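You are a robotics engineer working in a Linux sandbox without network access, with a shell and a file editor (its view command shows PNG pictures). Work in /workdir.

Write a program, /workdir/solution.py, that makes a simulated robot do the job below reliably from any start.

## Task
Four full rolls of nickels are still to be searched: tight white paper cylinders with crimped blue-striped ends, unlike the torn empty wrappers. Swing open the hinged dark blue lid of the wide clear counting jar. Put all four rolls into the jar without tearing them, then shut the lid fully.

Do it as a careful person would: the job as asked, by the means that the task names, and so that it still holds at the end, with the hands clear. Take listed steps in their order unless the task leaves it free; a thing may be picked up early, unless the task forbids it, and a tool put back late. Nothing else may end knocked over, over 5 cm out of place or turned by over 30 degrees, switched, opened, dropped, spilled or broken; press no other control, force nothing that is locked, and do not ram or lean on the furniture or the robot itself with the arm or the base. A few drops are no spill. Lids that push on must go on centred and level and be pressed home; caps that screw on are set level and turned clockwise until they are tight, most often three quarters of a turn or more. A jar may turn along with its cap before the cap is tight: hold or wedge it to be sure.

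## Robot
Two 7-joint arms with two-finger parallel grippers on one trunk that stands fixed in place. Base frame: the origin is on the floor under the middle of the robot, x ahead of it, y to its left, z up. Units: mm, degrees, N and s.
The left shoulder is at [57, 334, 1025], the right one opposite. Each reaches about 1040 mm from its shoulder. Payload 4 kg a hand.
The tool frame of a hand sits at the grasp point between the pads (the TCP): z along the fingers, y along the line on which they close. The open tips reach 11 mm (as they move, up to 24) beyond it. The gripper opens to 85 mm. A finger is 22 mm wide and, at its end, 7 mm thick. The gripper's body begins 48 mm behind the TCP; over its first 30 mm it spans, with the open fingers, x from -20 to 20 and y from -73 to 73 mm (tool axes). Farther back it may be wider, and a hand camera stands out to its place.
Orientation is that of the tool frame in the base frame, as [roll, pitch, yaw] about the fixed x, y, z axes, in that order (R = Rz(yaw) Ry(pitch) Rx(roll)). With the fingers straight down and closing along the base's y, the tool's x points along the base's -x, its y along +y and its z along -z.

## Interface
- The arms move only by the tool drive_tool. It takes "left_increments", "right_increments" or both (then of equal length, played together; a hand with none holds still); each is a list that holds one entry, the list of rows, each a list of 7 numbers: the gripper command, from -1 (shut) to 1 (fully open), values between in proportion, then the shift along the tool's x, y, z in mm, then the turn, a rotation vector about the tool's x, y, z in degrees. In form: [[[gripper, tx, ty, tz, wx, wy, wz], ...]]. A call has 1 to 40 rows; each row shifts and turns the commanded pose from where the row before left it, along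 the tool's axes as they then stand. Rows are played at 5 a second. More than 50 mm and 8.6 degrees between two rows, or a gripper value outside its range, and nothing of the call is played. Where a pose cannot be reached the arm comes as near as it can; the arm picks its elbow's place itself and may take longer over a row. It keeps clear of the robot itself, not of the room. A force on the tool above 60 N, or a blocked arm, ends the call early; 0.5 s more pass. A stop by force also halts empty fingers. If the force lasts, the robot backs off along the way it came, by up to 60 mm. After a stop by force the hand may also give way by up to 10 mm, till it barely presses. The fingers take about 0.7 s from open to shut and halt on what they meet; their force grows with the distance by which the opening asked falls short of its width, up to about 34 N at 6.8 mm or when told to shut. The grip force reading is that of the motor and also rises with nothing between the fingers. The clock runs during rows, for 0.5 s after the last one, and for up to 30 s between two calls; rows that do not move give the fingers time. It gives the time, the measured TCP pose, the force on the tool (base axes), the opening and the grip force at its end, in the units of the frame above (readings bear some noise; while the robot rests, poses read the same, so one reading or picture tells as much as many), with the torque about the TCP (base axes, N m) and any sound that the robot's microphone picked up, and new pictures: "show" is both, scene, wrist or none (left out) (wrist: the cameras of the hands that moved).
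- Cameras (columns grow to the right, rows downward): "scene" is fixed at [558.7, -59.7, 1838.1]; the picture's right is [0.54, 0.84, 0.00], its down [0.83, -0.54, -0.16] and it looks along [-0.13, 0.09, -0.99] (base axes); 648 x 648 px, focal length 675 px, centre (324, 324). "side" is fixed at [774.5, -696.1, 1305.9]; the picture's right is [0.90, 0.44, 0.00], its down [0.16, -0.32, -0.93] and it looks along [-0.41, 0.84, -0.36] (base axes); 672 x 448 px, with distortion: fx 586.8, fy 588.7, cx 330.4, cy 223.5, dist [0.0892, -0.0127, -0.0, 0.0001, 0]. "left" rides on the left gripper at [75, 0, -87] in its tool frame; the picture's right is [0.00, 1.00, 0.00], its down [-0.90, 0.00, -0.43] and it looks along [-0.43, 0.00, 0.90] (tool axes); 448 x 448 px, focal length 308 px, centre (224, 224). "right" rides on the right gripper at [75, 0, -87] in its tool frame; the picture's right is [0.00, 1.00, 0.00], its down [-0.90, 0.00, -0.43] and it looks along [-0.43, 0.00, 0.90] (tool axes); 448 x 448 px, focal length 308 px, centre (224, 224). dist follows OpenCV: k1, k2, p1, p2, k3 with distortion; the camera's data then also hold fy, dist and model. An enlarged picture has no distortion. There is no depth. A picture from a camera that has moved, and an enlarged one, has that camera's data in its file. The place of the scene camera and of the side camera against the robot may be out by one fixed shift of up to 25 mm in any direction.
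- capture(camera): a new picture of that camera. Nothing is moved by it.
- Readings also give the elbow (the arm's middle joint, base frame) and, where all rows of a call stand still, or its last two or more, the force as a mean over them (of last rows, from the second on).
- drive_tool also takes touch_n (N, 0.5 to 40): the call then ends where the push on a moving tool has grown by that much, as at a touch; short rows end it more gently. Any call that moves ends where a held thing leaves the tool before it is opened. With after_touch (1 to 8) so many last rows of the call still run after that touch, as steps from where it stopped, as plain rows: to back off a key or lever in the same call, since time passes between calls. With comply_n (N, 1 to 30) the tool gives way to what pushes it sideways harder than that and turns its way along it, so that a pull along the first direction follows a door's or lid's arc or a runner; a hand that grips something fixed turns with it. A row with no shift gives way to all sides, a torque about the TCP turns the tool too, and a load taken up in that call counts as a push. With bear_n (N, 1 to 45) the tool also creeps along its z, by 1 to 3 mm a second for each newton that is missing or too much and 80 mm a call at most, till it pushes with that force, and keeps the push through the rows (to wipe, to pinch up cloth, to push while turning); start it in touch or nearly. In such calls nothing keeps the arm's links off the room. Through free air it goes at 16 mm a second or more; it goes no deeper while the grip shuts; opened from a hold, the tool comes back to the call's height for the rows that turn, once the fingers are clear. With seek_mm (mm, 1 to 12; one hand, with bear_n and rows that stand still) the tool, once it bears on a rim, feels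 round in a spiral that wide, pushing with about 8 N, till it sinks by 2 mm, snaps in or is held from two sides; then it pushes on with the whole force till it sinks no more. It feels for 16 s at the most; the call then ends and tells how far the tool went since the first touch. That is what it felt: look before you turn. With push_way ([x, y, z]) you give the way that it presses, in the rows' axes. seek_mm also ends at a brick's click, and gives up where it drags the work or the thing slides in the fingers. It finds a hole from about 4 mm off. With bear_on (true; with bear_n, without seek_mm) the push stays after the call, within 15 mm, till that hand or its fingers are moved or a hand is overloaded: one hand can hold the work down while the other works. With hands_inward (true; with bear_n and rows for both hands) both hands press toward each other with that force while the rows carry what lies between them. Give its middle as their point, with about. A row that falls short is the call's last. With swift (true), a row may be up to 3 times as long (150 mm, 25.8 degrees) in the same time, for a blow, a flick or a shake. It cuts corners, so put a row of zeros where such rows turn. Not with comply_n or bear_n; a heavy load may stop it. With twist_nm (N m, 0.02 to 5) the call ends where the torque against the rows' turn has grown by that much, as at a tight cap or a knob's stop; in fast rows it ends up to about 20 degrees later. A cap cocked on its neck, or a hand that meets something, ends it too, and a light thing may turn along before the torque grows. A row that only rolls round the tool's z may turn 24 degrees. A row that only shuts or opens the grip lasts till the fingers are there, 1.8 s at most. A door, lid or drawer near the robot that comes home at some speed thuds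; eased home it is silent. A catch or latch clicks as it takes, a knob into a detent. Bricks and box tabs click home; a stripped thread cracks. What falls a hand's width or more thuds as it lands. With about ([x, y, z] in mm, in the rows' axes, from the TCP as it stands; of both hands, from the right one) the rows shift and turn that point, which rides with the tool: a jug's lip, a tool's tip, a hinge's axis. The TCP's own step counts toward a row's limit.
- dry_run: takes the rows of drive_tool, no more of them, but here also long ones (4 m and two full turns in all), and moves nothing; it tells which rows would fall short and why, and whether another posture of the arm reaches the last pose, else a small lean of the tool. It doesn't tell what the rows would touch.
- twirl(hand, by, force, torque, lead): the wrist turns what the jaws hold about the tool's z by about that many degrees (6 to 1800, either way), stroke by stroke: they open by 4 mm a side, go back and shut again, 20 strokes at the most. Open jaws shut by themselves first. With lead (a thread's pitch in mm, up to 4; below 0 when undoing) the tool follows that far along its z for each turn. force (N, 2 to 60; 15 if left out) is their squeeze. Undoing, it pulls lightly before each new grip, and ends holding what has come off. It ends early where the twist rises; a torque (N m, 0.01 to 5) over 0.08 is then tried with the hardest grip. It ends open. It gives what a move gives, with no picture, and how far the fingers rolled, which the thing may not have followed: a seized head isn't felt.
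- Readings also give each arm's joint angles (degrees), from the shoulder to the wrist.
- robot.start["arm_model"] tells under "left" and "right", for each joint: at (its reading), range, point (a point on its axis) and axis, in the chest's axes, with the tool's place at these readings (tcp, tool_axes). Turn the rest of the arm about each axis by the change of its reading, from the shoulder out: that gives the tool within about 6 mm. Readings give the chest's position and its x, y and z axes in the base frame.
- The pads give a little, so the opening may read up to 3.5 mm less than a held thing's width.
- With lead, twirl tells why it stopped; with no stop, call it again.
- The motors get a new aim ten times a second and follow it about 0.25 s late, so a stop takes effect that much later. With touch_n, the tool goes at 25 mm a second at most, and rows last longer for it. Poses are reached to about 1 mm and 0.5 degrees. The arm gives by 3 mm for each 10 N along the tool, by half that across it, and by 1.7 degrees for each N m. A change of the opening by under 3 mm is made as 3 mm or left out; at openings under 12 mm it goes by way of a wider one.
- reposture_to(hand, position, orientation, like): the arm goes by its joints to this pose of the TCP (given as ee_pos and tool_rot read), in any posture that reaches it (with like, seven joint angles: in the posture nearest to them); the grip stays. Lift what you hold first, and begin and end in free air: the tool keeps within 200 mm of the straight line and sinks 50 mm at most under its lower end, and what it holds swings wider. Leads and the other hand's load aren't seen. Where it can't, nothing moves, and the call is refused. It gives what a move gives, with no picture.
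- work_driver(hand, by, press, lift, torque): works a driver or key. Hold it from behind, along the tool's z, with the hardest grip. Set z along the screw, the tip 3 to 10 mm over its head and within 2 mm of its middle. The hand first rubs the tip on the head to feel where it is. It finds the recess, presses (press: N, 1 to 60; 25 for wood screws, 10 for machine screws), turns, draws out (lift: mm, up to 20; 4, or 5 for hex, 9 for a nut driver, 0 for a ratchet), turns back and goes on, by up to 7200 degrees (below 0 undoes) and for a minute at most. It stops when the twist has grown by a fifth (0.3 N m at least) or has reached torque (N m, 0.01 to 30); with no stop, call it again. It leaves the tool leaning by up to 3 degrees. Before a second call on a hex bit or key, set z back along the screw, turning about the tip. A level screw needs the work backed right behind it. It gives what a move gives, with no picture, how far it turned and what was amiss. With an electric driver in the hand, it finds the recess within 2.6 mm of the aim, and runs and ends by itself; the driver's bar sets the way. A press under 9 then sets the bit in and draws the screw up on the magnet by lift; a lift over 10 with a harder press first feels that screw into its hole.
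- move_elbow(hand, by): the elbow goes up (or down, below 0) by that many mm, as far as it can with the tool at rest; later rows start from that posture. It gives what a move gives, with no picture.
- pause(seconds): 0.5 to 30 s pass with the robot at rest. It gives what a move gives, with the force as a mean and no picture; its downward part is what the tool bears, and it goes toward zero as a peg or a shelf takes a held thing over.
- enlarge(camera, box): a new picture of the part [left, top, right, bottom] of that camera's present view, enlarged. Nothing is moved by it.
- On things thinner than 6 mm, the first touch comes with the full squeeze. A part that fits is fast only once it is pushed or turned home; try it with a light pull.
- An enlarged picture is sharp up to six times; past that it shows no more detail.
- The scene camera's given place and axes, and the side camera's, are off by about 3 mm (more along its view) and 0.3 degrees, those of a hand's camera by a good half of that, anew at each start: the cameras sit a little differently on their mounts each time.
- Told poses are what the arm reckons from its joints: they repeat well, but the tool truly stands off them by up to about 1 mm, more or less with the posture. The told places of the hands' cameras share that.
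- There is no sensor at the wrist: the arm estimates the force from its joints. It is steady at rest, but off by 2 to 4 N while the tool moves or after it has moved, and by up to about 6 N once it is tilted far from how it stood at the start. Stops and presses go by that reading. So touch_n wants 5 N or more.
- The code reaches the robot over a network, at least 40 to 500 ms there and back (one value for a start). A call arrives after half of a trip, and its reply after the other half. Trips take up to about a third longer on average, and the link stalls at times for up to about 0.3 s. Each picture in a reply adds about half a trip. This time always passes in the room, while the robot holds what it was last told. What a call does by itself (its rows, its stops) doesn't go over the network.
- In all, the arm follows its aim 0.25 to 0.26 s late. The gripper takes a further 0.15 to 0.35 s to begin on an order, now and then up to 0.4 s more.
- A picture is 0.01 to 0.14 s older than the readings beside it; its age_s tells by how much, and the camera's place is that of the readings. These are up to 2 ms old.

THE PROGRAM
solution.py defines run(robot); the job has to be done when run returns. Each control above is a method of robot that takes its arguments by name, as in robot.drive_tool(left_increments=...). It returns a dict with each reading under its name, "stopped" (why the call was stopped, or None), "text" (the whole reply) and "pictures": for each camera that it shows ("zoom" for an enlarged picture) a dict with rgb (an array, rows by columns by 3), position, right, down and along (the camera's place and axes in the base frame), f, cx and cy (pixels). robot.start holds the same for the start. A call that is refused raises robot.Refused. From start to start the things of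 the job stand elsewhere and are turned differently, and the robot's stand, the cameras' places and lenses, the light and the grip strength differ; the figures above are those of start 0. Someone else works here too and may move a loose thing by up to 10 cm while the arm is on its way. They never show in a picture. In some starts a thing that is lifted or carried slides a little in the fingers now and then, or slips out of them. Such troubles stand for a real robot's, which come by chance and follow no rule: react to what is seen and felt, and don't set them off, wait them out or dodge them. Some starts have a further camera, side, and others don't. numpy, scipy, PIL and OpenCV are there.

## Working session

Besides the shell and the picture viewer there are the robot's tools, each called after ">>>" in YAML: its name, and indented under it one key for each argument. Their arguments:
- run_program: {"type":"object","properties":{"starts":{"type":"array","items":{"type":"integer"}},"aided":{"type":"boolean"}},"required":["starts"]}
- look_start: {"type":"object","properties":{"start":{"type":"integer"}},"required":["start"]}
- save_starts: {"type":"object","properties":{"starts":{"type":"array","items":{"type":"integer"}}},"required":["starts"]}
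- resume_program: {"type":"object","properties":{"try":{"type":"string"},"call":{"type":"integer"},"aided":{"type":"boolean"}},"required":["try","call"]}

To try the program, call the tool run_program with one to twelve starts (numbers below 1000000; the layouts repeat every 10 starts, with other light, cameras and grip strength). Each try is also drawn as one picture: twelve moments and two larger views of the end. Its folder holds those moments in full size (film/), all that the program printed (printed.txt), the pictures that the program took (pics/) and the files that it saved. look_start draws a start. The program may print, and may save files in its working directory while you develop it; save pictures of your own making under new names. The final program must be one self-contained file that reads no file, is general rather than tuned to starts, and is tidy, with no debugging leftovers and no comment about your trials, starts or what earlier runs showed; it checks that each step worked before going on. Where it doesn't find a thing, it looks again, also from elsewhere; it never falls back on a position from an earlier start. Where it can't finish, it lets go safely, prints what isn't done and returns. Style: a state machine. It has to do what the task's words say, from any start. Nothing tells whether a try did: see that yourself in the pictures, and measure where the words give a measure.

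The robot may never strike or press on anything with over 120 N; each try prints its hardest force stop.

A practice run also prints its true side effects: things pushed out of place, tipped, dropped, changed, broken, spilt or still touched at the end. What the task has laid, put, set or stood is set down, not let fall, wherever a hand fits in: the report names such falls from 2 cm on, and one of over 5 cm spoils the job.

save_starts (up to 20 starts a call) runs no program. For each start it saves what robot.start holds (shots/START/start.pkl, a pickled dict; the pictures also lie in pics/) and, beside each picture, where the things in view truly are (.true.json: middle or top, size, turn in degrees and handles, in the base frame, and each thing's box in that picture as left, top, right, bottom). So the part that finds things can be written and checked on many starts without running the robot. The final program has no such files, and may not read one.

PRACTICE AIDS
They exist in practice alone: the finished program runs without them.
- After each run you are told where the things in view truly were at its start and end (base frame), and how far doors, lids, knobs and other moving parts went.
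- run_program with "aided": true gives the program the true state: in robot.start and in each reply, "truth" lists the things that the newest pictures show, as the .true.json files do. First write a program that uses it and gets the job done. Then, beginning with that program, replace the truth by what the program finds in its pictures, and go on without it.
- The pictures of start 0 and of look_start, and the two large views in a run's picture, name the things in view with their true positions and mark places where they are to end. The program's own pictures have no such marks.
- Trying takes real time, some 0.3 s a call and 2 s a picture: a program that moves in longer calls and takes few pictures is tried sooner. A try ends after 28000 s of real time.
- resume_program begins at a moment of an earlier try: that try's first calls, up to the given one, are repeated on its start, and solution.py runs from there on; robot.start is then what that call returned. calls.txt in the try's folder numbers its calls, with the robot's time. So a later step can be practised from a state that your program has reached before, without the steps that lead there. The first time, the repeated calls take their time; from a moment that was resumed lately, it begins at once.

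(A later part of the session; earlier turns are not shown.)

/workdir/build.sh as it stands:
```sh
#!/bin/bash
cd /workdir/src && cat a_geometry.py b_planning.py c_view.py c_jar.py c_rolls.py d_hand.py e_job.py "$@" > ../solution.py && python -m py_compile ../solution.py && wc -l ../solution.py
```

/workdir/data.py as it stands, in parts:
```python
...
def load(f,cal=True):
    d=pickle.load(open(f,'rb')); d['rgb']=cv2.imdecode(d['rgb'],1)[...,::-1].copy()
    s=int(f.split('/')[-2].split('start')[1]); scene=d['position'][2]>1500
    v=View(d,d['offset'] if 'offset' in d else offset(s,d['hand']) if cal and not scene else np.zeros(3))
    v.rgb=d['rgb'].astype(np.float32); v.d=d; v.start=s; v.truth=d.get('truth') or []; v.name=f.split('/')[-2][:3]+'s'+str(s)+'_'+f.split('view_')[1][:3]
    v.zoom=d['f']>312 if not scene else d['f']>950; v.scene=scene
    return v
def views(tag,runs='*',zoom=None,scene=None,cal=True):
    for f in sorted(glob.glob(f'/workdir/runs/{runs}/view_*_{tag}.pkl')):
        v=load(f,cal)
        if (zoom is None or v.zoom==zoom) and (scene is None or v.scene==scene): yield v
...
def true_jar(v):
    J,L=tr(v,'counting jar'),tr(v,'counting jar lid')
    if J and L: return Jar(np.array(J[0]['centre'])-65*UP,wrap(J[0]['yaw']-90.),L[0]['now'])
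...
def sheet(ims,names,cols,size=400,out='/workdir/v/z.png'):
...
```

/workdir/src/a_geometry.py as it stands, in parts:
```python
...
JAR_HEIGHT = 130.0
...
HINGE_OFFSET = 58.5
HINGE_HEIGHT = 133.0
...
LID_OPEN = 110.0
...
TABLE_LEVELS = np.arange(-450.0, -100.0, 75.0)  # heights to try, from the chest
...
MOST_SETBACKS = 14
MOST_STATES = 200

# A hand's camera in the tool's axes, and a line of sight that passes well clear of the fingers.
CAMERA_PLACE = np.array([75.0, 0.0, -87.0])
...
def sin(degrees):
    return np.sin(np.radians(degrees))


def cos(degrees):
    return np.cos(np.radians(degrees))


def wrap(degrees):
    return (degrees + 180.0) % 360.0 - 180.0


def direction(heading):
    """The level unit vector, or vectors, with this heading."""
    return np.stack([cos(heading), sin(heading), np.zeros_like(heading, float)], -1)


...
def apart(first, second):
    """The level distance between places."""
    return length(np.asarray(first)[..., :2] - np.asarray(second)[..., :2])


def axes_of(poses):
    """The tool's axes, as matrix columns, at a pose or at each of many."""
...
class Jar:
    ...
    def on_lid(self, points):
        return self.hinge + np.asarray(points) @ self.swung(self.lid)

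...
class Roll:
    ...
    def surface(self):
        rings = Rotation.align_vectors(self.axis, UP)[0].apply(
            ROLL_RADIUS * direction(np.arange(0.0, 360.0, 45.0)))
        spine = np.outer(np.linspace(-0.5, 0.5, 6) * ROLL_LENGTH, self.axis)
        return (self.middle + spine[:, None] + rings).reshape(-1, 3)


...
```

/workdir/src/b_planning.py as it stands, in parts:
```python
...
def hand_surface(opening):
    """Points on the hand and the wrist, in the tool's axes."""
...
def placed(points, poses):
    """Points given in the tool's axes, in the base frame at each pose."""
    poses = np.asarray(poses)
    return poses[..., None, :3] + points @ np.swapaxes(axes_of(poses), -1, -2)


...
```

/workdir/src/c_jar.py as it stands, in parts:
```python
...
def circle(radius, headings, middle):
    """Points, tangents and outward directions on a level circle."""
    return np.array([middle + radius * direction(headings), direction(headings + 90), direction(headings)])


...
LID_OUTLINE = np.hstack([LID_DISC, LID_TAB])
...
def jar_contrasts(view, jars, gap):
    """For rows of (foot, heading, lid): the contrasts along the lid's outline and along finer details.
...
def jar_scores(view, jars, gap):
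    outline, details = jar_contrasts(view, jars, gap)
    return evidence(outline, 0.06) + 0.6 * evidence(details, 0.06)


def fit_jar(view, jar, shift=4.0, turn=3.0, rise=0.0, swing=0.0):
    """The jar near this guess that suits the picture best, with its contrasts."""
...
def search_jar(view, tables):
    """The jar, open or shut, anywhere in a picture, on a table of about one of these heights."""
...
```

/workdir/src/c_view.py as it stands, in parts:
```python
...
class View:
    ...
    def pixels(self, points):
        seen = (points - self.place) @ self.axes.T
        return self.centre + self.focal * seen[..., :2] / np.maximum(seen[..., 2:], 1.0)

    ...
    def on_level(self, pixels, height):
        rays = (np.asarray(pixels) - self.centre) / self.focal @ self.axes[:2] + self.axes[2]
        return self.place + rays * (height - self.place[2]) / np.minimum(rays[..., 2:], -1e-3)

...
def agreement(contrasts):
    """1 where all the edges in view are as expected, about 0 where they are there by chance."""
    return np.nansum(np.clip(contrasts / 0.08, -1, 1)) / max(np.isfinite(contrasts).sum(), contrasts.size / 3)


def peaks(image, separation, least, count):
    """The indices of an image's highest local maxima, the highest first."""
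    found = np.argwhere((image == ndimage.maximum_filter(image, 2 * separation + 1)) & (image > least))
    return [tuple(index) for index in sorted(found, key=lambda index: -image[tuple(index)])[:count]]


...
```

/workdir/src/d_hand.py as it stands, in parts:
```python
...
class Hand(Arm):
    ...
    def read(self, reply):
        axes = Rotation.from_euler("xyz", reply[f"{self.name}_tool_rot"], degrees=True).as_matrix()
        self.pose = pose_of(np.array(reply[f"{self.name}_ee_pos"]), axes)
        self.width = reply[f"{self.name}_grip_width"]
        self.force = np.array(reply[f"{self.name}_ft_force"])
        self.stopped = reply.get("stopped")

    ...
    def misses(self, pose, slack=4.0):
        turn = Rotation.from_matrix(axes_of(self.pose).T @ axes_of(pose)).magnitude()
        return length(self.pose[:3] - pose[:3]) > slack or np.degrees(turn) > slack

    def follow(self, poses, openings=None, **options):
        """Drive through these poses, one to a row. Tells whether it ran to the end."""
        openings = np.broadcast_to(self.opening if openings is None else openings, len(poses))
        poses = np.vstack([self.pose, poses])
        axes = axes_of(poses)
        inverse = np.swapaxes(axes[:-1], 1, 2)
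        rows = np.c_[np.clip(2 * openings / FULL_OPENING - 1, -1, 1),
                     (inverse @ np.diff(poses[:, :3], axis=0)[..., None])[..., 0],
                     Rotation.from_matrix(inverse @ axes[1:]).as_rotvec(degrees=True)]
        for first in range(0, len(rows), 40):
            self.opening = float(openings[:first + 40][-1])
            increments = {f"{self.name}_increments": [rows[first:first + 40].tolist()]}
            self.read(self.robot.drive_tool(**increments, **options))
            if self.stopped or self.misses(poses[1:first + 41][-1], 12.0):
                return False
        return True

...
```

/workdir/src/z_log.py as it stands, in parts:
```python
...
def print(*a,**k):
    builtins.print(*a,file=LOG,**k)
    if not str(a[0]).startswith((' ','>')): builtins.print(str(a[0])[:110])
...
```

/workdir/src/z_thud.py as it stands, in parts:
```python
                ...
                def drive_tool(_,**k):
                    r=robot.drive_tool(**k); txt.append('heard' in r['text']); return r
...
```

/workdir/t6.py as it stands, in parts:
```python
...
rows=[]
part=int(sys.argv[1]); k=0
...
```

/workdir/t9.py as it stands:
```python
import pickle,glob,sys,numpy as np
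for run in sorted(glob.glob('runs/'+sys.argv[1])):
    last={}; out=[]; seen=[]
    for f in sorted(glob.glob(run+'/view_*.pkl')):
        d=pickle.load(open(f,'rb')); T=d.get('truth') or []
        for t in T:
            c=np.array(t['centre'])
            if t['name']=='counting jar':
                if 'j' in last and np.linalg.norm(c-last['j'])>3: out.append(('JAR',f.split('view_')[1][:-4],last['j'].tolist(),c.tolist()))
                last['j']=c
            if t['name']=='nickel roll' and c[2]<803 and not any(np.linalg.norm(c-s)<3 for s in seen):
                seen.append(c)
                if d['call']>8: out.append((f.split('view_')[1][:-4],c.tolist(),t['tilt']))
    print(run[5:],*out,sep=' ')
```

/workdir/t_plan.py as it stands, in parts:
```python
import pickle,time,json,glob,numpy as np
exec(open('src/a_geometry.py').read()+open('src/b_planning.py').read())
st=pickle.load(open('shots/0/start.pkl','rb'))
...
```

>>> resume_program:
  try: "018_start33"
  call: 172
  aided: true

```text
start 33: the program ran to its end; ended at 417 s after 29 calls; force stops 0; side effects: none; picture: runs/020_start33/film.png
truly, at the start (base frame, mm): counting jar lid middle [408.0, -88.0, 897.0], turned to -0.0 degrees (shut 0.0, open 110.0); nickel roll middle [610.0, 31.0, 774.0], turned -90.0 degrees; counting jar middle [408.0, -87.0, 825.0], turned 6.0 degrees; nickel roll middle [615.0, 141.0, 774.0], turned -90.0 degrees; nickel roll middle [480.0, 30.0, 800.0], turned -90.0 degrees; nickel roll middle [480.0, 150.0, 800.0], turned -90.0 degrees; jar reset button middle [405.0, -57.0, 904.0], slid to -0.0 (shut 0.0, open 2.0); crimped wrapper end middle [480.0, 150.0, 833.0], turned -90.0 degrees; crimped wrapper end middle [480.0, 30.0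, 833.0], turned -90.0 degrees; crimped wrapper end middle [582.0, 141.0, 774.0], turned -90.0 degrees; crimped wrapper end middle [577.0, 31.0, 774.0], turned -90.0 degrees; nickel middle [630.0, -240.0, 765.0], turned -90.0 degrees
truly, at the end (base frame, mm): counting jar lid middle [408.0, -88.0, 897.0], turned to -0.0 degrees (shut 0.0, open 110.0); nickel roll middle [424.0, -68.0, 804.0], turned -15.0 degrees; counting jar middle [408.0, -87.0, 825.0], turned 6.0 degrees; nickel roll middle [397.0, -103.0, 804.0], turned 45.0 degrees; nickel roll middle [390.0, -72.0, 804.0], turned -105.0 degrees; nickel roll middle [425.0, -99.0, 804.0], turned -105.0 degrees; jar reset button middle [405.0, -57.0, 904.0], slid to -0.0 (shut 0.0, open 2.0); crimped wrapper end middle [397.0, -103.0, 837.0], turned 45.0 degrees; crimped wrapper end middle [425.0, -99.0, 837.0], turned -105.0 degrees; crimped wrapper end middle [390.0, -72.0, 837.0], turned -105.0 degrees; crimped wrapper end middle [424.0, -68.0, 837.0], turned -15.0 degrees; nickel middle [630.0, -240.0, 765.0], turned -90.0 degrees; nickel middle [630.0, -267.0, 765.0], turned -40.0 degrees; nickel middle [630.0, -294.0, 765.0], turned 10.0 degrees; coin tray middle [645.0, -270.0, 773.0], turned -90.0 degrees; nickel middle [658.0, -240.0, 765.0], turned 60.0 degrees
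truly, parts that move: counting jar lid turns from 0 (shut) to 110 (open) degrees: -0 at the start, -0 to 110 on the way, -0 at the end; jar reset button slides from 0 (shut) to 2 (open) mm: -0 at the start, -0 to -0 on the way, -0 at the end
right 35 90 0 0 -1
14.0 [False] [-0.2  0.   0.9  0.1  0.2  0.3] [([408.0, -87.0], 6.0, 0)] [13.3] 38.2
6.0 [False] [ 0.6 -0.8 -0.6  0.1 -0.1 -0.3] [([408.0, -87.0], 6.0, 0)] [4.9] 38.2
3.0 [False] [-0.3  1.   0.5 -0.2  0.1  0. ] [([408.0, -87.0], 6.0, 0)] [2.6] 38.2
2.1 [False] [ 0.3 -0.6  0.2  0.1  0.  -0.3] [([408.0, -87.0], 6.0, 0)] [1.3] 38.2
1.5 [False] [-0.5 -0.5  0.2  0.2  0.1  0.5] [([408.0, -87.0], 6.0, 0)] [0.7] 38.2
0.9 [False] [ 0.8  0.6 -0.5 -0.1 -0.2 -0.1] [([408.0, -87.0], 6.0, 0)] [0.1] 38.2
0.3 [False] [-0.2 -0.7 -0.3 -0.1 -0.2 -0.1] [([408.0, -87.0], 6.0, 0)] [-0.0] 37.4
-0.3 [False] [ 0.1  0.6 -0.  -0.1  0.3 -0.2] [([408.0, -87.0], 6.0, 0)] [-0.0] 37.4
-0.9 [False] [-0.2 -0.2 -0.1 -0.1 -0.2 -0.1] [([408.0, -87.0], 6.0, 0)] [-0.0] 37.4
-1.5 [False] [-0.2 -0.   0.1 -0.1 -0.2 -0.1] [([408.0, -87.0], 6.0, 0)] [-0.0] 37.4
```

```bash
cd /workdir; python - <<'E'
def sub(f,a,b):
    s=open(f).read(); assert s.count(a)==1,(f,a,s.count(a)); open(f,'w').write(s.replace(a,b))
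sub('src/d_hand.py','''        for first in range(0, len(rows), 40):
            self.opening = float(openings[:first + 40][-1])
            increments = {f"{self.name}_increments": [rows[first:first + 40].tolist()]}
            self.read(self.robot.drive_tool(**increments, **options))
            if self.stopped or self.misses(poses[1:first + 41][-1], 12.0):
''','''        for part in np.array_split(np.arange(len(rows)), np.ceil(len(rows) / MOST_ROWS)):
            self.opening = float(openings[part[-1]])
            increments = {f"{self.name}_increments": [rows[part].tolist()]}
            self.read(self.robot.drive_tool(**increments, **options))
            if self.stopped or self.misses(poses[part[-1] + 1], 12.0):
''')
sub('src/a_geometry.py','MOST_STATES = 200\n','MOST_STATES = 200\nMOST_ROWS = 40\n')
E
cat > src/z_inject.py <<'E'
RNG=np.random.default_rng(5)
def inject(name,when,act):
    f=getattr(Job,name); n=[0]
    def g(self):
        n[0]+=1
        if n[0] in when: act(self); print('   INJECT',name)
        return f(self)
    g.__name__=name; setattr(Job,name,g)
def mj(a,b): 
    def act(s): s.jar=replace(s.jar,foot=s.jar.foot+a*s.jar.front+b*s.jar.across)
    return act
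def mr(s):
    s.roll.middle=s.roll.middle+np.array([25.,55,0])
def mrs(s):
    for r in s.rolls: r.middle=r.middle+np.array([60.,70,0])
inject('open_lid',(1,),mj(50,60)); inject('put_in_jar',(1,),mj(70,-40)); inject('shut_lid',(1,),mj(-30,70))
inject('take_roll',(1,4),mr); inject('inspect_roll',(3,),mrs)
E
./build.sh z_log.py z_inject.py
```

```text
1566 ../solution.py
```

>>> run_program:
  starts: [43,44,45,47]
  aided: true

```text
start 43: the program ran to its end; ended at 587 s after 300 calls; force stops 0; side effects: none; picture: runs/021_start43/film.png
truly, at the start (base frame, mm): counting jar lid middle [408.0, -88.0, 897.0], turned to -0.0 degrees (shut 0.0, open 110.0); nickel roll middle [610.0, 31.0, 774.0], turned -90.0 degrees; counting jar middle [408.0, -87.0, 825.0], turned 6.0 degrees; nickel roll middle [615.0, 141.0, 774.0], turned -90.0 degrees; nickel roll middle [480.0, 30.0, 800.0], turned -90.0 degrees; nickel roll middle [480.0, 150.0, 800.0], turned -90.0 degrees; jar reset button middle [405.0, -57.0, 904.0], slid to -0.0 (shut 0.0, open 2.0); crimped wrapper end middle [480.0, 150.0, 833.0], turned -90.0 degrees; crimped wrapper end middle [480.0, 30.0, 833.0], turned -90.0 degrees; crimped wrapper end middle [582.0, 141.0, 774.0], turned -90.0 degrees; crimped wrapper end middle [577.0, 31.0, 774.0], turned -90.0 degrees
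truly, at the end (base frame, mm): counting jar lid middle [408.0, -88.0, 897.0], turned to -0.0 degrees (shut 0.0, open 110.0); nickel roll middle [421.0, -71.0, 804.0], turned -117.0 degrees; counting jar middle [408.0, -87.0, 825.0], turned 6.0 degrees; nickel roll middle [393.0, -106.0, 804.0], turned 45.0 degrees; nickel roll middle [393.0, -75.0, 804.0], turned -105.0 degrees; nickel roll middle [425.0, -100.0, 804.0], turned -166.0 degrees
truly, parts that move: counting jar lid turns from 0 (shut) to 110 (open) degrees: -0 at the start, -0 to 110 on the way, -0 at the end; jar reset button slides from 0 (shut) to 2 (open) mm: -0 at the start, -0 to -0 on the way, -0 at the end; left coin feeler slides from 0 (shut) to 5 (open) mm: -0 at the start, -0 to -0 on the way, -0 at the end; right coin feeler slides from 0 (shut) to 5 (open) mm: -0 at the start, -0 to -0 on the way, -0 at the end
stand_up: the roll slipped out of the right hand
take_roll: the roll slipped out of the right hand
Done: all four rolls are in the jar and its lid is shut.

start 44: the program ran to its end; ended at 662 s after 339 calls; force stops 0; side effects: none; picture: runs/021_start44/film.png
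truly, at the start (base frame, mm): counting jar lid middle [454.0, -236.0, 897.0], turned to -0.0 degrees (shut 0.0, open 110.0); nickel roll middle [660.0, -19.0, 774.0], turned -90.0 degrees; counting jar middle [455.0, -235.0, 825.0], turned -33.0 degrees; nickel roll middle [665.0, 91.0, 774.0], turned -90.0 degrees; nickel roll middle [530.0, -20.0, 800.0], turned -90.0 degrees; nickel roll middle [530.0, 100.0, 800.0], turned -90.0 degrees; jar reset button middle [471.0, -210.0, 904.0], slid to -0.0 (shut 0.0, open 2.0); crimped wrapper end middle [530.0, 100.0, 833.0], turned -90.0 degrees; crimped wrapper end middle [530.0, -20.0, 833.0], turned -90.0 degrees
truly, at the end (base frame, mm): counting jar lid middle [454.0, -232.0, 897.0], turned to -0.0 degrees (shut 0.0, open 110.0); nickel roll middle [477.0, -231.0, 804.0], turned -132.0 degrees; counting jar middle [455.0, -231.0, 825.0], turned -43.0 degrees; nickel roll middle [429.0, -230.0, 804.0], turned -104.0 degrees; nickel roll middle [455.0, -250.0, 804.0], turned -151.0 degrees; nickel roll middle [454.0, -209.0, 804.0], turned 2.0 degrees; right coin feeler middle [463.0, -239.0, 895.0], slid to -0.0 (shut 0.0, open 5.0); left coin feeler middle [446.0, -223.0, 895.0], slid to -0.0 (shut 0.0, open 5.0); jar reset button middle [475.0, -209.0, 904.0], slid to -0.0 (shut 0.0, open 2.0); crimped wrapper end middle [455.0, -250.0, 837.0], turned -151.0 degrees; crimped wrapper end middle [429.0, -230.0, 837.0], turned -104.0 degrees; crimped wrapper end middle [477.0, -231.0, 837.0], turned -132.0 degrees
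truly, parts that move: counting jar lid turns from 0 (shut) to 110 (open) degrees: -0 at the start, -0 to 110 on the way, -0 at the end; jar reset button slides from 0 (shut) to 2 (open) mm: -0 at the start, -0 to -0 on the way, -0 at the end; left coin feeler slides from 0 (shut) to 5 (open) mm: -0 at the start, -0 to -0 on the way, -0 at the end; right coin feeler slides from 0 (shut) to 5 (open) mm: -0 at the start, -0 to -0 on the way, -0 at the end
take_roll: the roll slipped out of the right hand
Done: all four rolls are in the jar and its lid is shut.

start 45: the program ran to its end; ended at 522 s after 244 calls; force stops 0; side effects: none; picture: runs/021_start45/film.png
truly, at the start (base frame, mm): counting jar lid middle [487.0, -31.0, 897.0], turned to -0.0 degrees (shut 0.0, open 110.0); nickel roll middle [710.0, 31.0, 774.0], turned -90.0 degrees; counting jar middle [487.0, -32.0, 825.0], turned 165.0 degrees; nickel roll middle [715.0, 141.0, 774.0], turned -90.0 degrees; nickel roll middle [580.0, 30.0, 800.0], turned -90.0 degrees; nickel roll middle [580.0, 150.0, 800.0], turned -90.0 degrees; jar reset button middle [479.0, -61.0, 904.0], slid to -0.0 (shut 0.0, open 2.0); crimped wrapper end middle [580.0, 150.0, 833.0], turned -90.0 degrees; crimped wrapper end middle [580.0, 30.0, 833.0], turned -90.0 degrees; crimped wrapper end middle [682.0, 141.0, 774.0], turned -90.0 degrees; crimped wrapper end middle [677.0, 31.0, 774.0], turned -90.0 degrees
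truly, at the end (base frame, mm): counting jar lid middle [487.0, -32.0, 897.0], turned to -0.0 degrees (shut 0.0, open 110.0); nickel roll middle [472.0, -11.0, 804.0], turned -41.0 degrees; counting jar middle [487.0, -33.0, 825.0], turned 166.0 degrees; nickel roll middle [468.0, -42.0, 804.0], turned -45.0 degrees; nickel roll middle [507.0, -21.0, 804.0], turned -90.0 degrees; nickel roll middle [497.0, -56.0, 804.0], turned 179.0 degrees
truly, parts that move: counting jar lid turns from 0 (shut) to 110 (open) degrees: -0 at the start, -0 to 110 on the way, -0 at the end; jar reset button slides from 0 (shut) to 2 (open) mm: -0 at the start, -0 to -0 on the way, -0 at the end; right coin feeler slides from 0 (shut) to 5 (open) mm: -0 at the start, -0 to -0 on the way, -0 at the end; left coin feeler slides from 0 (shut) to 5 (open) mm: -0 at the start, -0 to -0 on the way, -0 at the end; small loupe lens turns from 0 (shut) to -170 (open) degrees: -0 at the start, -0 to -0 on the way, -0 at the end
Done: all four rolls are in the jar and its lid is shut.

start 47: the program ran to its end; ended at 797 s after 405 calls; force stops 0; side effects: none; picture: runs/021_start47/film.png
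truly, at the start (base frame, mm): counting jar lid middle [508.0, -67.0, 897.0], turned to -0.0 degrees (shut 0.0, open 110.0); nickel roll middle [710.0, 31.0, 774.0], turned -90.0 degrees; counting jar middle [507.0, -67.0, 825.0], turned 118.0 degrees; nickel roll middle [715.0, 141.0, 774.0], turned -90.0 degrees; nickel roll middle [580.0, 30.0, 800.0], turned -90.0 degrees; nickel roll middle [580.0, 150.0, 800.0], turned -90.0 degrees; jar reset button middle [480.0, -81.0, 904.0], slid to -0.0 (shut 0.0, open 2.0); crimped wrapper end middle [580.0, 150.0, 833.0], turned -90.0 degrees; crimped wrapper end middle [580.0, 30.0, 833.0], turned -90.0 degrees
truly, at the end (base frame, mm): counting jar lid middle [508.0, -68.0, 897.0], turned to -0.0 degrees (shut 0.0, open 110.0); nickel roll middle [499.0, -90.0, 804.0], turned -12.0 degrees; counting jar middle [507.0, -69.0, 825.0], turned 115.0 degrees; nickel roll middle [486.0, -61.0, 804.0], turned -105.0 degrees; nickel roll middle [532.0, -78.0, 804.0], turned -43.0 degrees; nickel roll middle [514.0, -48.0, 804.0], turned -33.0 degrees
truly, parts that move: counting jar lid turns from 0 (shut) to 110 (open) degrees: -0 at the start, -0 to 110 on the way, -0 at the end; jar reset button slides from 0 (shut) to 2 (open) mm: -0 at the start, -0 to -0 on the way, -0 at the end; right coin feeler slides from 0 (shut) to 5 (open) mm: -0 at the start, -0 to -0 on the way, -0 at the end; left coin feeler slides from 0 (shut) to 5 (open) mm: -0 at the start, -0 to -0 on the way, -0 at the end; small loupe lens turns from 0 (shut) to -170 (open) degrees: -0 at the start, -0 to -0 on the way, -0 at the end
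stand_up: the left hand fell short: stopped in row 19 (left hand): the held thing left the tool; the commanded
take_roll: the roll slipped out of the left hand
Done: all four rolls are in the jar and its lid is shut.
```

```bash
cd /workdir; cat runs/021_start44/log.txt | cut -c1-170 | sed -n 1,200p | grep -v "^> put_in_jar\|force on the tool changed"; python t9.py '021*' | cut -c1-600
```

```text
> get_ready 0 0 r
> find_jar 6 15 r
> inspect_jar 7 15 r
   jar [ 453.4 -237.6  760.4] 237.1 0.0 in 0 0 err [-1.6 -2.6  0.4] tilt 0 []
> find_rolls 12 22 r
   rolls [([528.0, -24.0], 'S'), ([529.0, 96.0], 'S'), ([663.0, 87.0], 'L'), ([658.0, -23.0], 'L')]
   INJECT open_lid
> open_lid 17 29 r
   CHECK failed [ 476.6 -312.2  760.4] 
> inspect_jar 20 38 r
   jar [ 453.3 -237.5  760.4] 237.1 0.0 in 0 0 err [-1.7 -2.5  0.4] tilt 0 []
> inspect_jar 22 41 r
   jar [ 453.6 -237.3  760.4] 237.0 0.0 in 0 0 err [-1.4 -2.3  0.4] tilt 0 []
> open_lid 27 45 r
> inspect_jar 39 76 r
   jar [ 454.  -237.   760.4] 237.2 110.0 in 0 0 err [-1.  -2.   0.4] tilt 0 []
> inspect_roll 44 80 r
   rolls [([530.0, -22.0], 'S'), ([529.0, 98.0], 'S'), ([663.0, 87.0], 'L'), ([658.0, -23.0], 'L')]
   INJECT take_roll
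> take_roll 48 85 r
   grasp right 0 [549.3  36.3 848.4 -13.    7.5 330. ] 50.0 0.0
   CHECK failed [554.7  33.1 799.9] 
> inspect_roll 51 89 r
   rolls [([530.0, -22.0], 'S'), ([530.0, 98.0], 'S'), ([663.0, 87.0], 'L'), ([658.0, -23.0], 'L')]
> take_roll 55 93 r
   grasp right 0 [524.4 -19.  848.4 -13.    7.5 330. ] 50.0 0.0
   INJECT put_in_jar
   CHECK failed [ 382.5 -274.1  760.4] 
> inspect_jar 67 117 r
   jar [187.1 -33.9 760.4] 283.5 0.0 in 0 0 err [-267.9  201.1    0.4] tilt 0 []
> inspect_jar 70 121 r
   jar [187.1 -33.9 760.4] 283.5 0.0 in 0 0 err [-267.9  201.1    0.4] tilt 0 []
> stand_up 74 133 r
> inspect_jar 81 157 r
   jar [187.1 -33.9 760.4] 283.5 0.0 in 0 0 err [-264.9  198.1    0.4] tilt 0 []
> find_jar 84 167 r
> inspect_jar 91 186 r
   jar [ 450.9 -234.7  760.4] 231.9 115.3 in 0 0 err [-1.1 -2.7  0.4] tilt 0 []
   INJECT inspect_roll
> inspect_roll 95 190 r
   rolls [([453.0, -118.0], 'S'), ([590.0, 168.0], 'S'), ([723.0, 157.0], 'L'), ([718.0, 47.0], 'L')]
> inspect_roll 99 195 r
   rolls [([453.0, -118.0], 'S'), ([590.0, 168.0], 'S'), ([723.0, 157.0], 'L'), ([718.0, 47.0], 'L')]
> take_roll 103 200 r
   grasp right 1 [ 456.2 -112.4  848.4    7.5   13.   420. ] 50.0 3.1
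   HEARD 114 heard: thud
   CHECK failed [ 450.9 -234.7  760.4] 
> inspect_jar 115 227 r
   jar [ 453.5 -233.7  760.4] 228.2 0.0 in 0 0 err [-0.5 -1.7  0.4] tilt 0 []
> stand_up 119 230 r
> inspect_jar 123 248 r
   jar [ 452.9 -234.4  760.4] 228.6 0.0 in 0 0 err [-1.1 -2.4  0.4] tilt 0 []
> open_lid 128 252 r
> inspect_jar 138 282 r
   jar [ 454.3 -232.2  760.4] 226.6 110.0 in 0 0 err [-0.7 -1.2  0.4] tilt 0 []
> inspect_roll 143 287 r
   rolls [([452.0, -121.0], 'S'), ([590.0, 168.0], 'S'), ([723.0, 157.0], 'L'), ([718.0, 47.0], 'L')]
   INJECT take_roll
> take_roll 146 291 r
   grasp right 0 [472.6 -61.3 848.4 -10.6  10.6 315. ] 50.0 0.0
   CHECK failed [477.  -65.8 799.9] 
> inspect_roll 149 295 r
   rolls [([452.0, -121.0], 'S'), ([590.0, 168.0], 'S'), ([723.0, 157.0], 'L'), ([718.0, 47.0], 'L')]
> take_roll 152 298 r
   grasp right 0 [ 451.9 -114.3  848.4    0.    15.   270. ] 50.0 1.9
> inspect_jar 169 334 r
   jar [ 453.9 -232.6  760.4] 227.4 110.0 in 1 1 err [-1.1 -1.6  0.4] tilt 0 [0]
> inspect_roll 174 338 r
   rolls [([530.0, 98.0], 'S'), ([723.0, 157.0], 'L'), ([718.0, 47.0], 'L')]
> inspect_roll 178 346 r
   rolls [([530.0, 98.0], 'S'), ([723.0, 157.0], 'L'), ([718.0, 47.0], 'L')]
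> take_roll 182 351 r
   grasp right 0 [524.5  94.4 848.4 -13.   -7.5 390. ] 50.0 0.0
   STOP 190 stopped in row 7 (right hand): the held thing left the tool; the commanded pose is now the measured one
take_roll: the roll slipped out of the right hand
> recover 190 366 r
> inspect_jar 194 377 r
   jar [ 453.6 -233.4  760.4] 226.0 110.0 in 1 1 err [-1.4 -2.4  0.4] tilt 0 [0]
> inspect_roll 199 381 r
   rolls [([529.0, 98.0], 'S'), ([723.0, 157.0], 'L'), ([718.0, 47.0], 'L')]
> take_roll 203 387 r
   grasp right 0 [522.7  97.7 848.4 -15.    0.  360. ] 50.0 0.0
> inspect_jar 216 420 r
   jar [ 453.7 -233.8  760.4] 228.1 110.0 in 2 2 err [-1.3 -2.8  0.4] tilt 0 [0, 0]
> inspect_roll 221 424 r
   rolls [([665.0, 89.0], 'L'), ([660.0, -22.0], 'L'), ([723.0, 157.0], 'L')]
> inspect_roll 225 431 r
   rolls [([660.0, -22.0], 'L'), ([665.0, 89.0], 'L'), ([723.0, 157.0], 'L')]
> take_roll 229 435 r
   grasp right 2 [648.6 -21.8 791.6 -45.    0.   -0. ] 50.0 0.8
> stand_up 238 454 r
> inspect_roll 242 472 r
   rolls [([594.0, 1.0], 'S'), ([665.0, 89.0], 'L'), ([723.0, 157.0], 'L')]
> take_roll 246 477 r
   grasp right 0 [588.6   4.2 848.4 -13.    7.5 330. ] 50.0 0.0
> inspect_jar 262 513 r
   jar [ 454.2 -232.8  760.4] 226.7 110.0 in 3 3 err [-0.8 -1.8  0.4] tilt 0 [0, 0, 0]
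> inspect_roll 267 517 r
   rolls [([665.0, 89.0], 'L'), ([723.0, 157.0], 'L')]
> take_roll 271 523 r
   grasp right 2 [653.7  89.  791.6 -45.   -0.2   0.3] 50.0 0.3
> stand_up 282 542 r
> inspect_roll 287 560 r
   rolls [([594.0, 82.0], 'S'), ([723.0, 157.0], 'L')]
> take_roll 291 566 r
   grasp right 1 [595.6  76.1 848.4   3.9 -14.5 285. ] 50.0 0.2
> inspect_jar 309 606 r
   jar [ 454.  -233.3  760.4] 226.6 110.0 in 4 4 err [-1.  -2.3  0.4] tilt 0 [0, 0, 0, 0]
   INJECT shut_lid
> shut_lid 314 610 r
   CHECK failed [ 525.5 -259.6  760.4] 
> inspect_jar 317 617 r
   jar [ 452.6 -231.6  760.4] 226.3 110.0 in 4 4 err [-2.4 -0.6  0.4] tilt 0 [0, 0, 0, 0]
> inspect_jar 319 620 r
   jar [ 454.4 -232.6  760.4] 226.5 110.0 in 4 4 err [-0.6 -1.6  0.4] tilt 0 [0, 0, 0, 0]
> shut_lid 324 624 r
> inspect_jar 334 654 r
   jar [ 452.4 -233.3  760.4] 226.9 0.0 in 4 4 err [-2.6 -2.3  0.4] tilt 0 [0, 0, 0, 0]
> withdraw 338 657 r
Done: all four rolls are in the jar and its lid is shut.
021_start43 ('148_inspect_jar', [601.0, 2.0, 774.0], 90) ('195_inspect_roll', [545.0, -7.0, 801.0], 179) ('239_inspect_roll', [546.0, 113.0, 800.0], 0)
021_start44 ('JAR', '084_inspect_jar', [455.0, -235.0, 825.0], [452.0, -232.0, 825.0]) ('084_inspect_jar', [454.0, -116.0, 800.0], 0) ('126_inspect_jar', [452.0, -119.0, 800.0], 0) ('245_inspect_roll', [594.0, 3.0, 800.0], 0) ('290_inspect_roll', [594.0, 84.0, 800.0], 0)
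021_start45 ('150_inspect_roll', [645.0, 10.0, 800.0], 0) ('194_inspect_roll', [647.0, 151.0, 800.0], 0)
021_start47 ('076_inspect_roll', [508.0, 9.0, 800.0], 0) ('198_inspect_roll', [645.0, 14.0, 800.0], 0) ('243_inspect_roll', [646.0, 75.0, 800.0], 0)
```

```bash
cd /workdir; grep -B6 -A14 "fell short" runs/021_start47/log.txt | cut -c1-190; grep -c "cpu" runs/021_*/log.txt; grep -h HEARD runs/021_*/log.txt
```

```text
> put_in_jar 90 161 l
   CHECK failed [586.4 -72.1 759.9] 
> inspect_jar 93 168 l
   jar [586.4 -72.1 759.9] 27.0 110.0 in 0 0 err [79.4 -5.1 -0.1] tilt 0 []
> stand_up 96 172 l
   STOP 97 stopped in row 19 (left hand): the held thing left the tool; the commanded pose is now the measured one
stand_up: the left hand fell short: stopped in row 19 (left hand): the held thing left the tool; the commanded pose is now the measured one
> recover 97 178 l
> inspect_jar 97 178 l
   jar [505.8 -69.2 759.9] 24.9 110.0 in 0 0 err [-1.2 -0.2 -0.1] tilt 0 []
> inspect_jar 100 182 l
   jar [505.8 -69.2 759.9] 24.9 110.0 in 0 0 err [-1.2 -0.2 -0.1] tilt 0 []
> put_in_jar 105 187 l
> inspect_jar 111 204 l
   jar [506.1 -70.7 759.9] 24.6 110.0 in 1 1 err [-0.9 -1.7 -0.1] tilt 0 [0]
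> inspect_roll 116 208 l
   rolls [([580.0, 148.0], 'S'), ([640.0, 220.0], 'S'), ([770.0, 102.0], 'L'), ([775.0, 213.0], 'L')]
   INJECT take_roll
> take_roll 120 214 l
   grasp left 0 [599.3 200.  847.8 -13.   -7.5 390. ] 50.0 0.0
   CHECK failed [604.7 203.2 799.4] 
runs/021_start43/log.txt:0
runs/021_start44/log.txt:0
runs/021_start45/log.txt:0
runs/021_start47/log.txt:2
   HEARD 114 heard: thud
   HEARD 233 heard: thud
```

```bash
cd /workdir; ls runs/021_start44 | grep -E "view_0(6|7|8)"; ls runs/021_start47 | grep -E "view_0(6|7|9)"; cat > t11.py <<'E'
exec(open('data.py').read())
def hide(v):
    d=v.d
    pts=hand_surface(d['width']); pts=pts[(pts[:,2]>-75)&(abs(pts[:,0])<21)]
    for side in(-1,1): v.hide(placed(pts[side*pts[:,1]>0],d['pose']))
    if d['held'] is not None:
        ax=axes_of(d['pose']); v.hide(Roll(d['pose'][:3]+ax@d['held'][0],ax@d['held'][1]).surface())
if __name__=='__main__':
  fs=[f for f in sorted(glob.glob('runs/021_start44/view_*inspect_jar*')) if 66<int(f.split('view_')[1][:3])<86]+[f for f in sorted(glob.glob('runs/021_start47/view_*inspect_jar*')) if 60<int(f.split('view_')[1][:3])<99]
  ims=[];names=[]
  for f in fs[:9]:
    v=load(f); hide(v); j=search_jar(v,np.array([760.4])); im=v.rgb.copy(); im[np.isnan(v.coolness)]*=.5
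    if j is not None:
        c=jar_contrasts(v,np.r_[j.foot,j.heading,j.lid][None],1.5); print(v.name,j,[round(float(agreement(x)),2) for x in c],[np.isfinite(x).mean().round(2) for x in c])
        for p in v.pixels(j.on_lid(LID_OUTLINE[0])): cv2.circle(im,tuple(p.astype(int).tolist()),2,(0,255,0),-1)
    else: print(v.name,None)
    ims.append(im);names.append(v.name)
  sheet(ims,names,3,400)
E
python t11.py
```

```text
view_067_put_in_jar.pkl
view_070_inspect_jar.pkl
view_074_inspect_jar.pkl
view_084_inspect_jar.pkl
view_086_find_jar.pkl
view_089_find_jar.pkl
view_066_put_in_jar.pkl
view_068_inspect_jar.pkl
view_076_inspect_roll.pkl
view_077_inspect_roll.pkl
view_093_put_in_jar.pkl
view_096_inspect_jar.pkl
021s44_070 Jar(foot=array([187.1, -33.9, 760.4]), heading=np.float64(283.46863821715016), lid=np.float64(0.0)) [0.66, 0.69] [np.float64(0.37), np.float64(0.61)]
021s44_074 None
021s44_084 None
021s47_068 None
021s47_096 None
```

View /workdir/v/z.png

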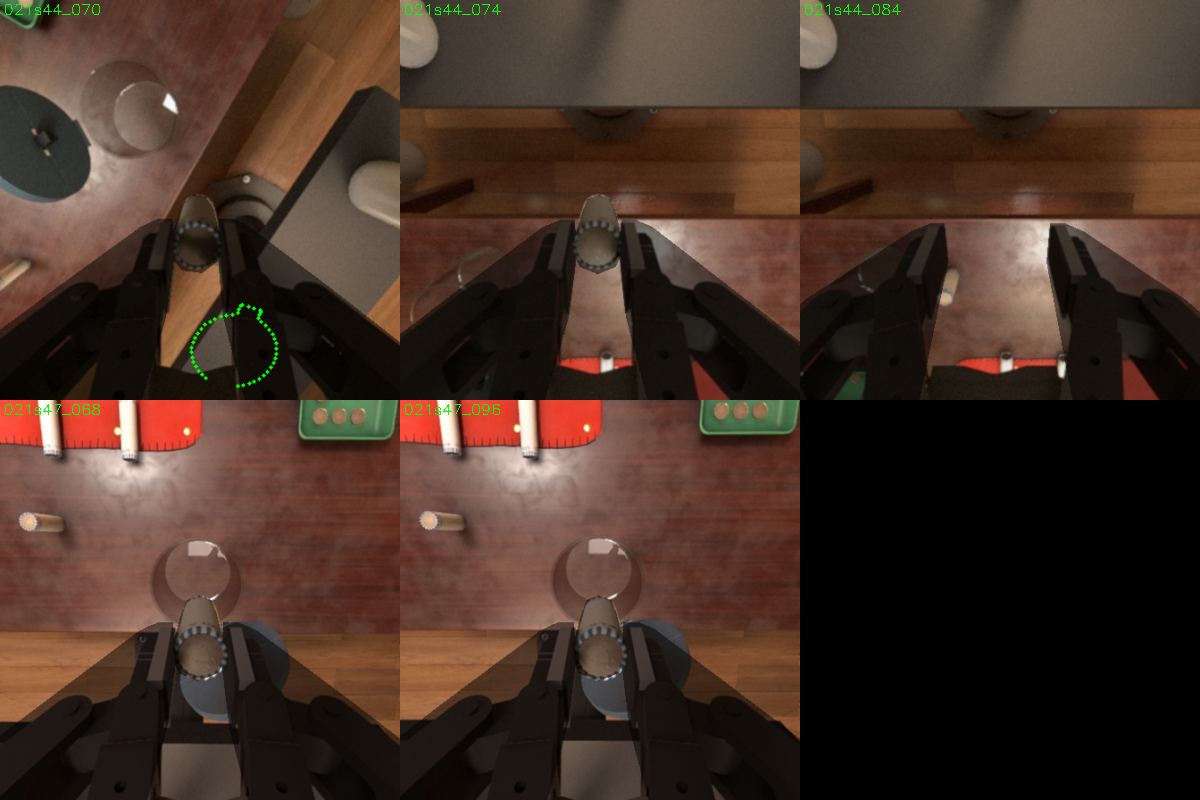

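```bash
cd /workdir; cat > t12.py <<'E'
exec(open('t11.py').read().split("if __name__")[0])
v=load('runs/021_start44/view_070_inspect_jar.pkl'); hide(v); j=true_jar(v); print(j)
s,c=fit_jar(v,j); print(s,[agreement(x) for x in c],[np.isfinite(x).mean() for x in c])
scale = v.scale(v.on_level(v.size / 2, 760 + JAR_HEIGHT))
filled = ndimage.grey_closing(np.fmax(v.coolness, -0.7), int(24 * scale))
blobs = ndimage.gaussian_filter(filled, 22 * scale, mode="constant", cval=-0.5)
print([(i[::-1],blobs[i].round(2)) for i in peaks(blobs, int(25 * scale), -0.6, 8)], v.pixels(j.on_lid((HINGE_OFFSET,0,0))))
v=load('runs/021_start47/view_068_inspect_jar.pkl'); hide(v); j=true_jar(v); print(j)
s,c=fit_jar(v,j); print(s,[agreement(x) for x in c],[np.isfinite(x).mean() for x in c])
Q=[]
for v in views('inspect_jar','01[58]*',zoom=False):
    hide(v); j=true_jar(v)
    if j is None: continue
    s,c=fit_jar(v,j); Q.append([j.lid>50]+[agreement(x) for x in c]+[np.isfinite(x).mean() for x in c])
Q=np.array(Q,float); np.set_printoptions(precision=2)
for o in(0,1): print(o,(Q[:,0]==o).sum(),np.percentile(Q[Q[:,0]==o],[0,2,10,50],axis=0))
E
timeout 550 python t12.py
```

```text
Jar(foot=array([ 455., -235.,  760.]), heading=-124.0, lid=110.0)
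Jar(foot=array([ 458.3, -236. ,  760. ]), heading=np.float64(-122.48443811988993), lid=np.float64(110.0)) [np.float64(1.0), np.float64(0.43703174591064453)] [np.float64(0.5434782608695652), np.float64(1.0)]
[((np.int64(51), np.int64(178)), np.float32(0.04)), ((np.int64(383), np.int64(237)), np.float32(-0.19)), ((np.int64(27), np.int64(23)), np.float32(-0.34)), ((np.int64(235), np.int64(391)), np.float32(-0.39)), ((np.int64(447), np.int64(0)), np.float32(-0.55)), ((np.int64(0), np.int64(447)), np.float32(-0.55)), ((np.int64(447), np.int64(447)), np.float32(-0.55)), ((np.int64(332), np.int64(0)), np.float32(-0.57))] [ 40.9 161.4]
Jar(foot=array([507., -67., 760.]), heading=27.0, lid=110.0)
Jar(foot=array([506. , -69.5, 760. ]), heading=np.float64(27.023677491936702), lid=np.float64(110.0)) [np.float64(1.0), np.float64(0.6959717547307249)] [np.float64(0.41304347826086957), np.float64(0.8472222222222222)]
0 96 [[0.   0.97 0.59 1.   1.  ]
 [0.   0.99 0.6  1.   1.  ]
 [0.   1.   0.7  1.   1.  ]
 [0.   1.   1.   1.   1.  ]]
1 266 [[1.   0.79 0.58 0.54 1.  ]
 [1.   0.83 0.64 0.55 1.  ]
 [1.   0.92 0.75 0.63 1.  ]
 [1.   1.   0.87 0.89 1.  ]]
```

```bash
cd /workdir; cat > t13.py <<'E'
exec(open('t11.py').read().split("if __name__")[0])
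def cands(view, tables):
    scale = view.scale(view.on_level(view.size / 2, np.mean(tables) + JAR_HEIGHT))
    filled = ndimage.grey_closing(np.fmax(view.coolness, -0.7), int(24 * scale))
    blobs = ndimage.gaussian_filter(filled, 22 * scale, mode="constant", cval=-0.5)
    shifts = np.arange(-32.0, 33.0, 8.0)
    x, y, heading, table = np.array(list(itertools.product(shifts, shifts, range(0, 360, 12), tables))).T
    guesses = []
    for index, lid in itertools.product(peaks(blobs, int(25 * scale), -0.6, 5), (0.0, LID_OPEN)):
        height = table + HINGE_HEIGHT + HINGE_OFFSET * sin(lid)
        middles = view.on_level(index[::-1], height[:, None])
        feet = middles + np.c_[x, y, table - height] + HINGE_OFFSET * (1 - cos(lid)) * direction(heading)
        scores = jar_scores(view, np.c_[feet, heading, np.full(len(feet), lid)], 6.0)
        for sector in range(6):
            best = np.argmax(np.where(heading // 60 == sector, scores, -np.inf))
            guesses.append((scores[best], Jar(feet[best], heading[best], lid)))
    for _, guess in sorted(guesses, key=lambda guess: -guess[0])[:10]:
        yield fit_jar(view, guess, 6.0, 7.0, np.ptp(tables) / len(tables) / 2)
rows=[];k=0
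fs=[f for t in('find_jar','find_rolls','inspect_roll','inspect_jar') for f in sorted(glob.glob(f'runs/0[12][18]*/view_*_{t}.pkl'))[::1 if t[0]=='f' else 3]]
for f in fs:
    k+=1
    if k%2!=int(sys.argv[1]): continue
    v=load(f)
    if v.zoom and not v.scene: continue
    if not v.scene: hide(v)
    J=tr(v,'counting jar'); T=true_jar(v)
    for j,c in cands(v,1025+TABLE_LEVELS if v.d['call']==7 else np.array([740.,780.]) if v.scene else np.array([760.])):
        ok=T is not None and apart(j.foot,T.foot)<15 and abs(wrap(j.heading-T.heading))<10 and abs(j.lid-T.lid)<20
        rows.append((v.name,v.d['tag'],v.scene,v.zoom,ok,j.lid,999 if not J else round(apart(j.foot,J[0]['centre'])),*[round(float(agreement(x)),2) for x in c],*[round(float(np.isfinite(x).mean()),2) for x in c]))
pickle.dump(rows,open(f'v/jc{sys.argv[1]}.pkl','wb'))
E
(OMP_NUM_THREADS=1 timeout 570 python t13.py 0 & OMP_NUM_THREADS=1 timeout 570 python t13.py 1; wait)
cat > t13b.py <<'E'
import pickle,numpy as np
R=pickle.load(open('v/jc0.pkl','rb'))+pickle.load(open('v/jc1.pkl','rb'))
R=[tuple(x.item() if hasattr(x,'item') else x for x in r) for r in R]
q=lambda r:min(r[7],r[8]+.3)
best={}
for r in R:
    if r[4] and (r[0] not in best or q(r)>q(best[r[0]])): best[r[0]]=r
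P=[r for r in best.values() if r[1]!='inspect_roll' and not(r[2] and r[3] and r[9]<.9)]
print(len(P)); [print(r) for r in sorted(P,key=q)[:10]]
print('scene'); [print(r) for r in sorted([r for r in P if r[2]],key=q)[:4]]
print('false far'); [print(r) for r in sorted([r for r in R if not r[4] and r[6]>170],key=lambda r:-q(r))[:10]]
print('false near, no true'); [print(r) for r in sorted([r for r in R if not r[4] and r[6]<=170 and r[0] not in best],key=lambda r:-q(r))[:8]]
print('false near beats true'); [print(r,best[r[0]][7:]) for r in R if not r[4] and r[0] in best and min(r[7:9])>min(best[r[0]][7:9])-.1 and min(r[7:9])>.45]
E
python t13b.py
```

```text
203
('021s47_288', 'find_jar', False, False, True, 110.0, 2, 0.88, 0.12, 1.0, 0.85)
('021s47_362', 'find_jar', False, False, True, 110.0, 2, 0.86, 0.13, 1.0, 0.85)
('021s47_352', 'find_jar', False, False, True, 110.0, 2, 1.0, 0.28, 1.0, 0.85)
('021s47_329', 'find_jar', False, False, True, 110.0, 3, 1.0, 0.29, 1.0, 0.85)
('021s47_276', 'find_jar', False, False, True, 110.0, 5, 0.99, 0.29, 1.0, 0.88)
('018s35_196', 'find_rolls', True, True, True, 110.0, 3, 0.92, 0.3, 1.0, 1.0)
('021s43_274', 'find_jar', False, False, True, 110.0, 1, 0.82, 0.31, 1.0, 0.46)
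('018s35_195', 'find_rolls', True, False, True, 110.0, 13, 0.82, 0.33, 1.0, 1.0)
('021s47_312', 'find_jar', False, False, True, 110.0, 5, 0.99, 0.34, 1.0, 0.88)
('011s3_126', 'inspect_jar', False, False, True, 110.0, 2, 0.72, 0.92, 1.0, 1.0)
scene
('018s35_196', 'find_rolls', True, True, True, 110.0, 3, 0.92, 0.3, 1.0, 1.0)
('018s35_195', 'find_rolls', True, False, True, 110.0, 13, 0.82, 0.33, 1.0, 1.0)
('021s47_323', 'find_jar', True, False, True, 110.0, 2, 1.0, 0.43, 1.0, 1.0)
('021s47_270', 'find_jar', True, False, True, 110.0, 1, 1.0, 0.44, 1.0, 1.0)
false far
('018s35_195', 'find_rolls', True, False, False, 110.0, 435, 0.75, 0.6, 0.41, 1.0)
('018s26_222', 'inspect_jar', False, False, False, 110.0, 226, 0.77, 0.42, 0.43, 0.68)
('018s35_007', 'find_jar', True, False, False, 110.0, 782, 0.71, 0.49, 1.0, 1.0)
('018s40_106', 'inspect_roll', False, False, False, 110.0, 296, 0.68, 0.47, 0.74, 0.54)
('021s47_358', 'find_jar', False, False, False, 0.0, 213, 0.74, 0.38, 0.59, 0.82)
('018s38_014', 'find_rolls', True, False, False, 110.0, 213, 0.81, 0.38, 0.85, 0.76)
('018s20_015', 'find_rolls', True, False, False, 110.0, 226, 0.79, 0.37, 0.98, 1.0)
('021s44_070', 'inspect_jar', False, False, False, 0.0, 335, 0.66, 0.69, 0.37, 0.61)
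('018s20_007', 'find_jar', True, False, False, 110.0, 272, 0.8, 0.36, 1.0, 1.0)
('021s47_318', 'find_jar', False, False, False, 0.0, 213, 0.75, 0.36, 0.57, 0.82)
false near, no true
('018s26_007', 'find_jar', True, False, False, 0.0, 22, 1.0, 0.96, 1.0, 1.0)
('018s26_007', 'find_jar', True, False, False, 0.0, 22, 1.0, 0.95, 1.0, 1.0)
('018s40_007', 'find_jar', True, False, False, 0.0, 17, 1.0, 1.0, 1.0, 1.0)
('018s40_007', 'find_jar', True, False, False, 0.0, 17, 1.0, 1.0, 1.0, 1.0)
('018s20_016', 'find_rolls', True, True, False, 0.0, 19, 1.0, 1.0, 1.0, 1.0)
('018s20_016', 'find_rolls', True, True, False, 0.0, 19, 1.0, 1.0, 1.0, 1.0)
('018s20_016', 'find_rolls', True, True, False, 0.0, 18, 1.0, 1.0, 1.0, 1.0)
('018s26_014', 'find_rolls', True, False, False, 0.0, 22, 1.0, 0.97, 1.0, 1.0)
false near beats true
('018s42_007', 'find_jar', True, False, False, 0.0, 16, 1.0, 0.98, 1.0, 1.0) (1.0, 1.0, 1.0, 1.0)
('021s44_070', 'inspect_jar', False, False, False, 0.0, 335, 0.66, 0.69, 0.37, 0.61) (1.0, 0.43, 0.54, 1.0)
('018s35_195', 'find_rolls', True, False, False, 110.0, 340, 0.59, 0.46, 1.0, 1.0) (0.82, 0.33, 1.0, 1.0)
('018s35_195', 'find_rolls', True, False, False, 110.0, 331, 0.58, 0.46, 1.0, 1.0) (0.82, 0.33, 1.0, 1.0)
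('018s35_195', 'find_rolls', True, False, False, 110.0, 435, 0.75, 0.6, 0.41, 1.0) (0.82, 0.33, 1.0, 1.0)
('018s42_016', 'find_rolls', True, True, False, 0.0, 17, 1.0, 1.0, 1.0, 1.0) (1.0, 1.0, 1.0, 1.0)
('018s39_039', 'inspect_roll', False, False, False, 0.0, 110, 0.77, 0.48, 0.37, 0.5) (0.72, 0.46, 0.24, 0.88)
('021s43_195', 'inspect_roll', False, False, False, 110.0, 344, 0.57, 0.49, 0.41, 0.53) (1.0, 0.49, 0.43, 0.68)
```

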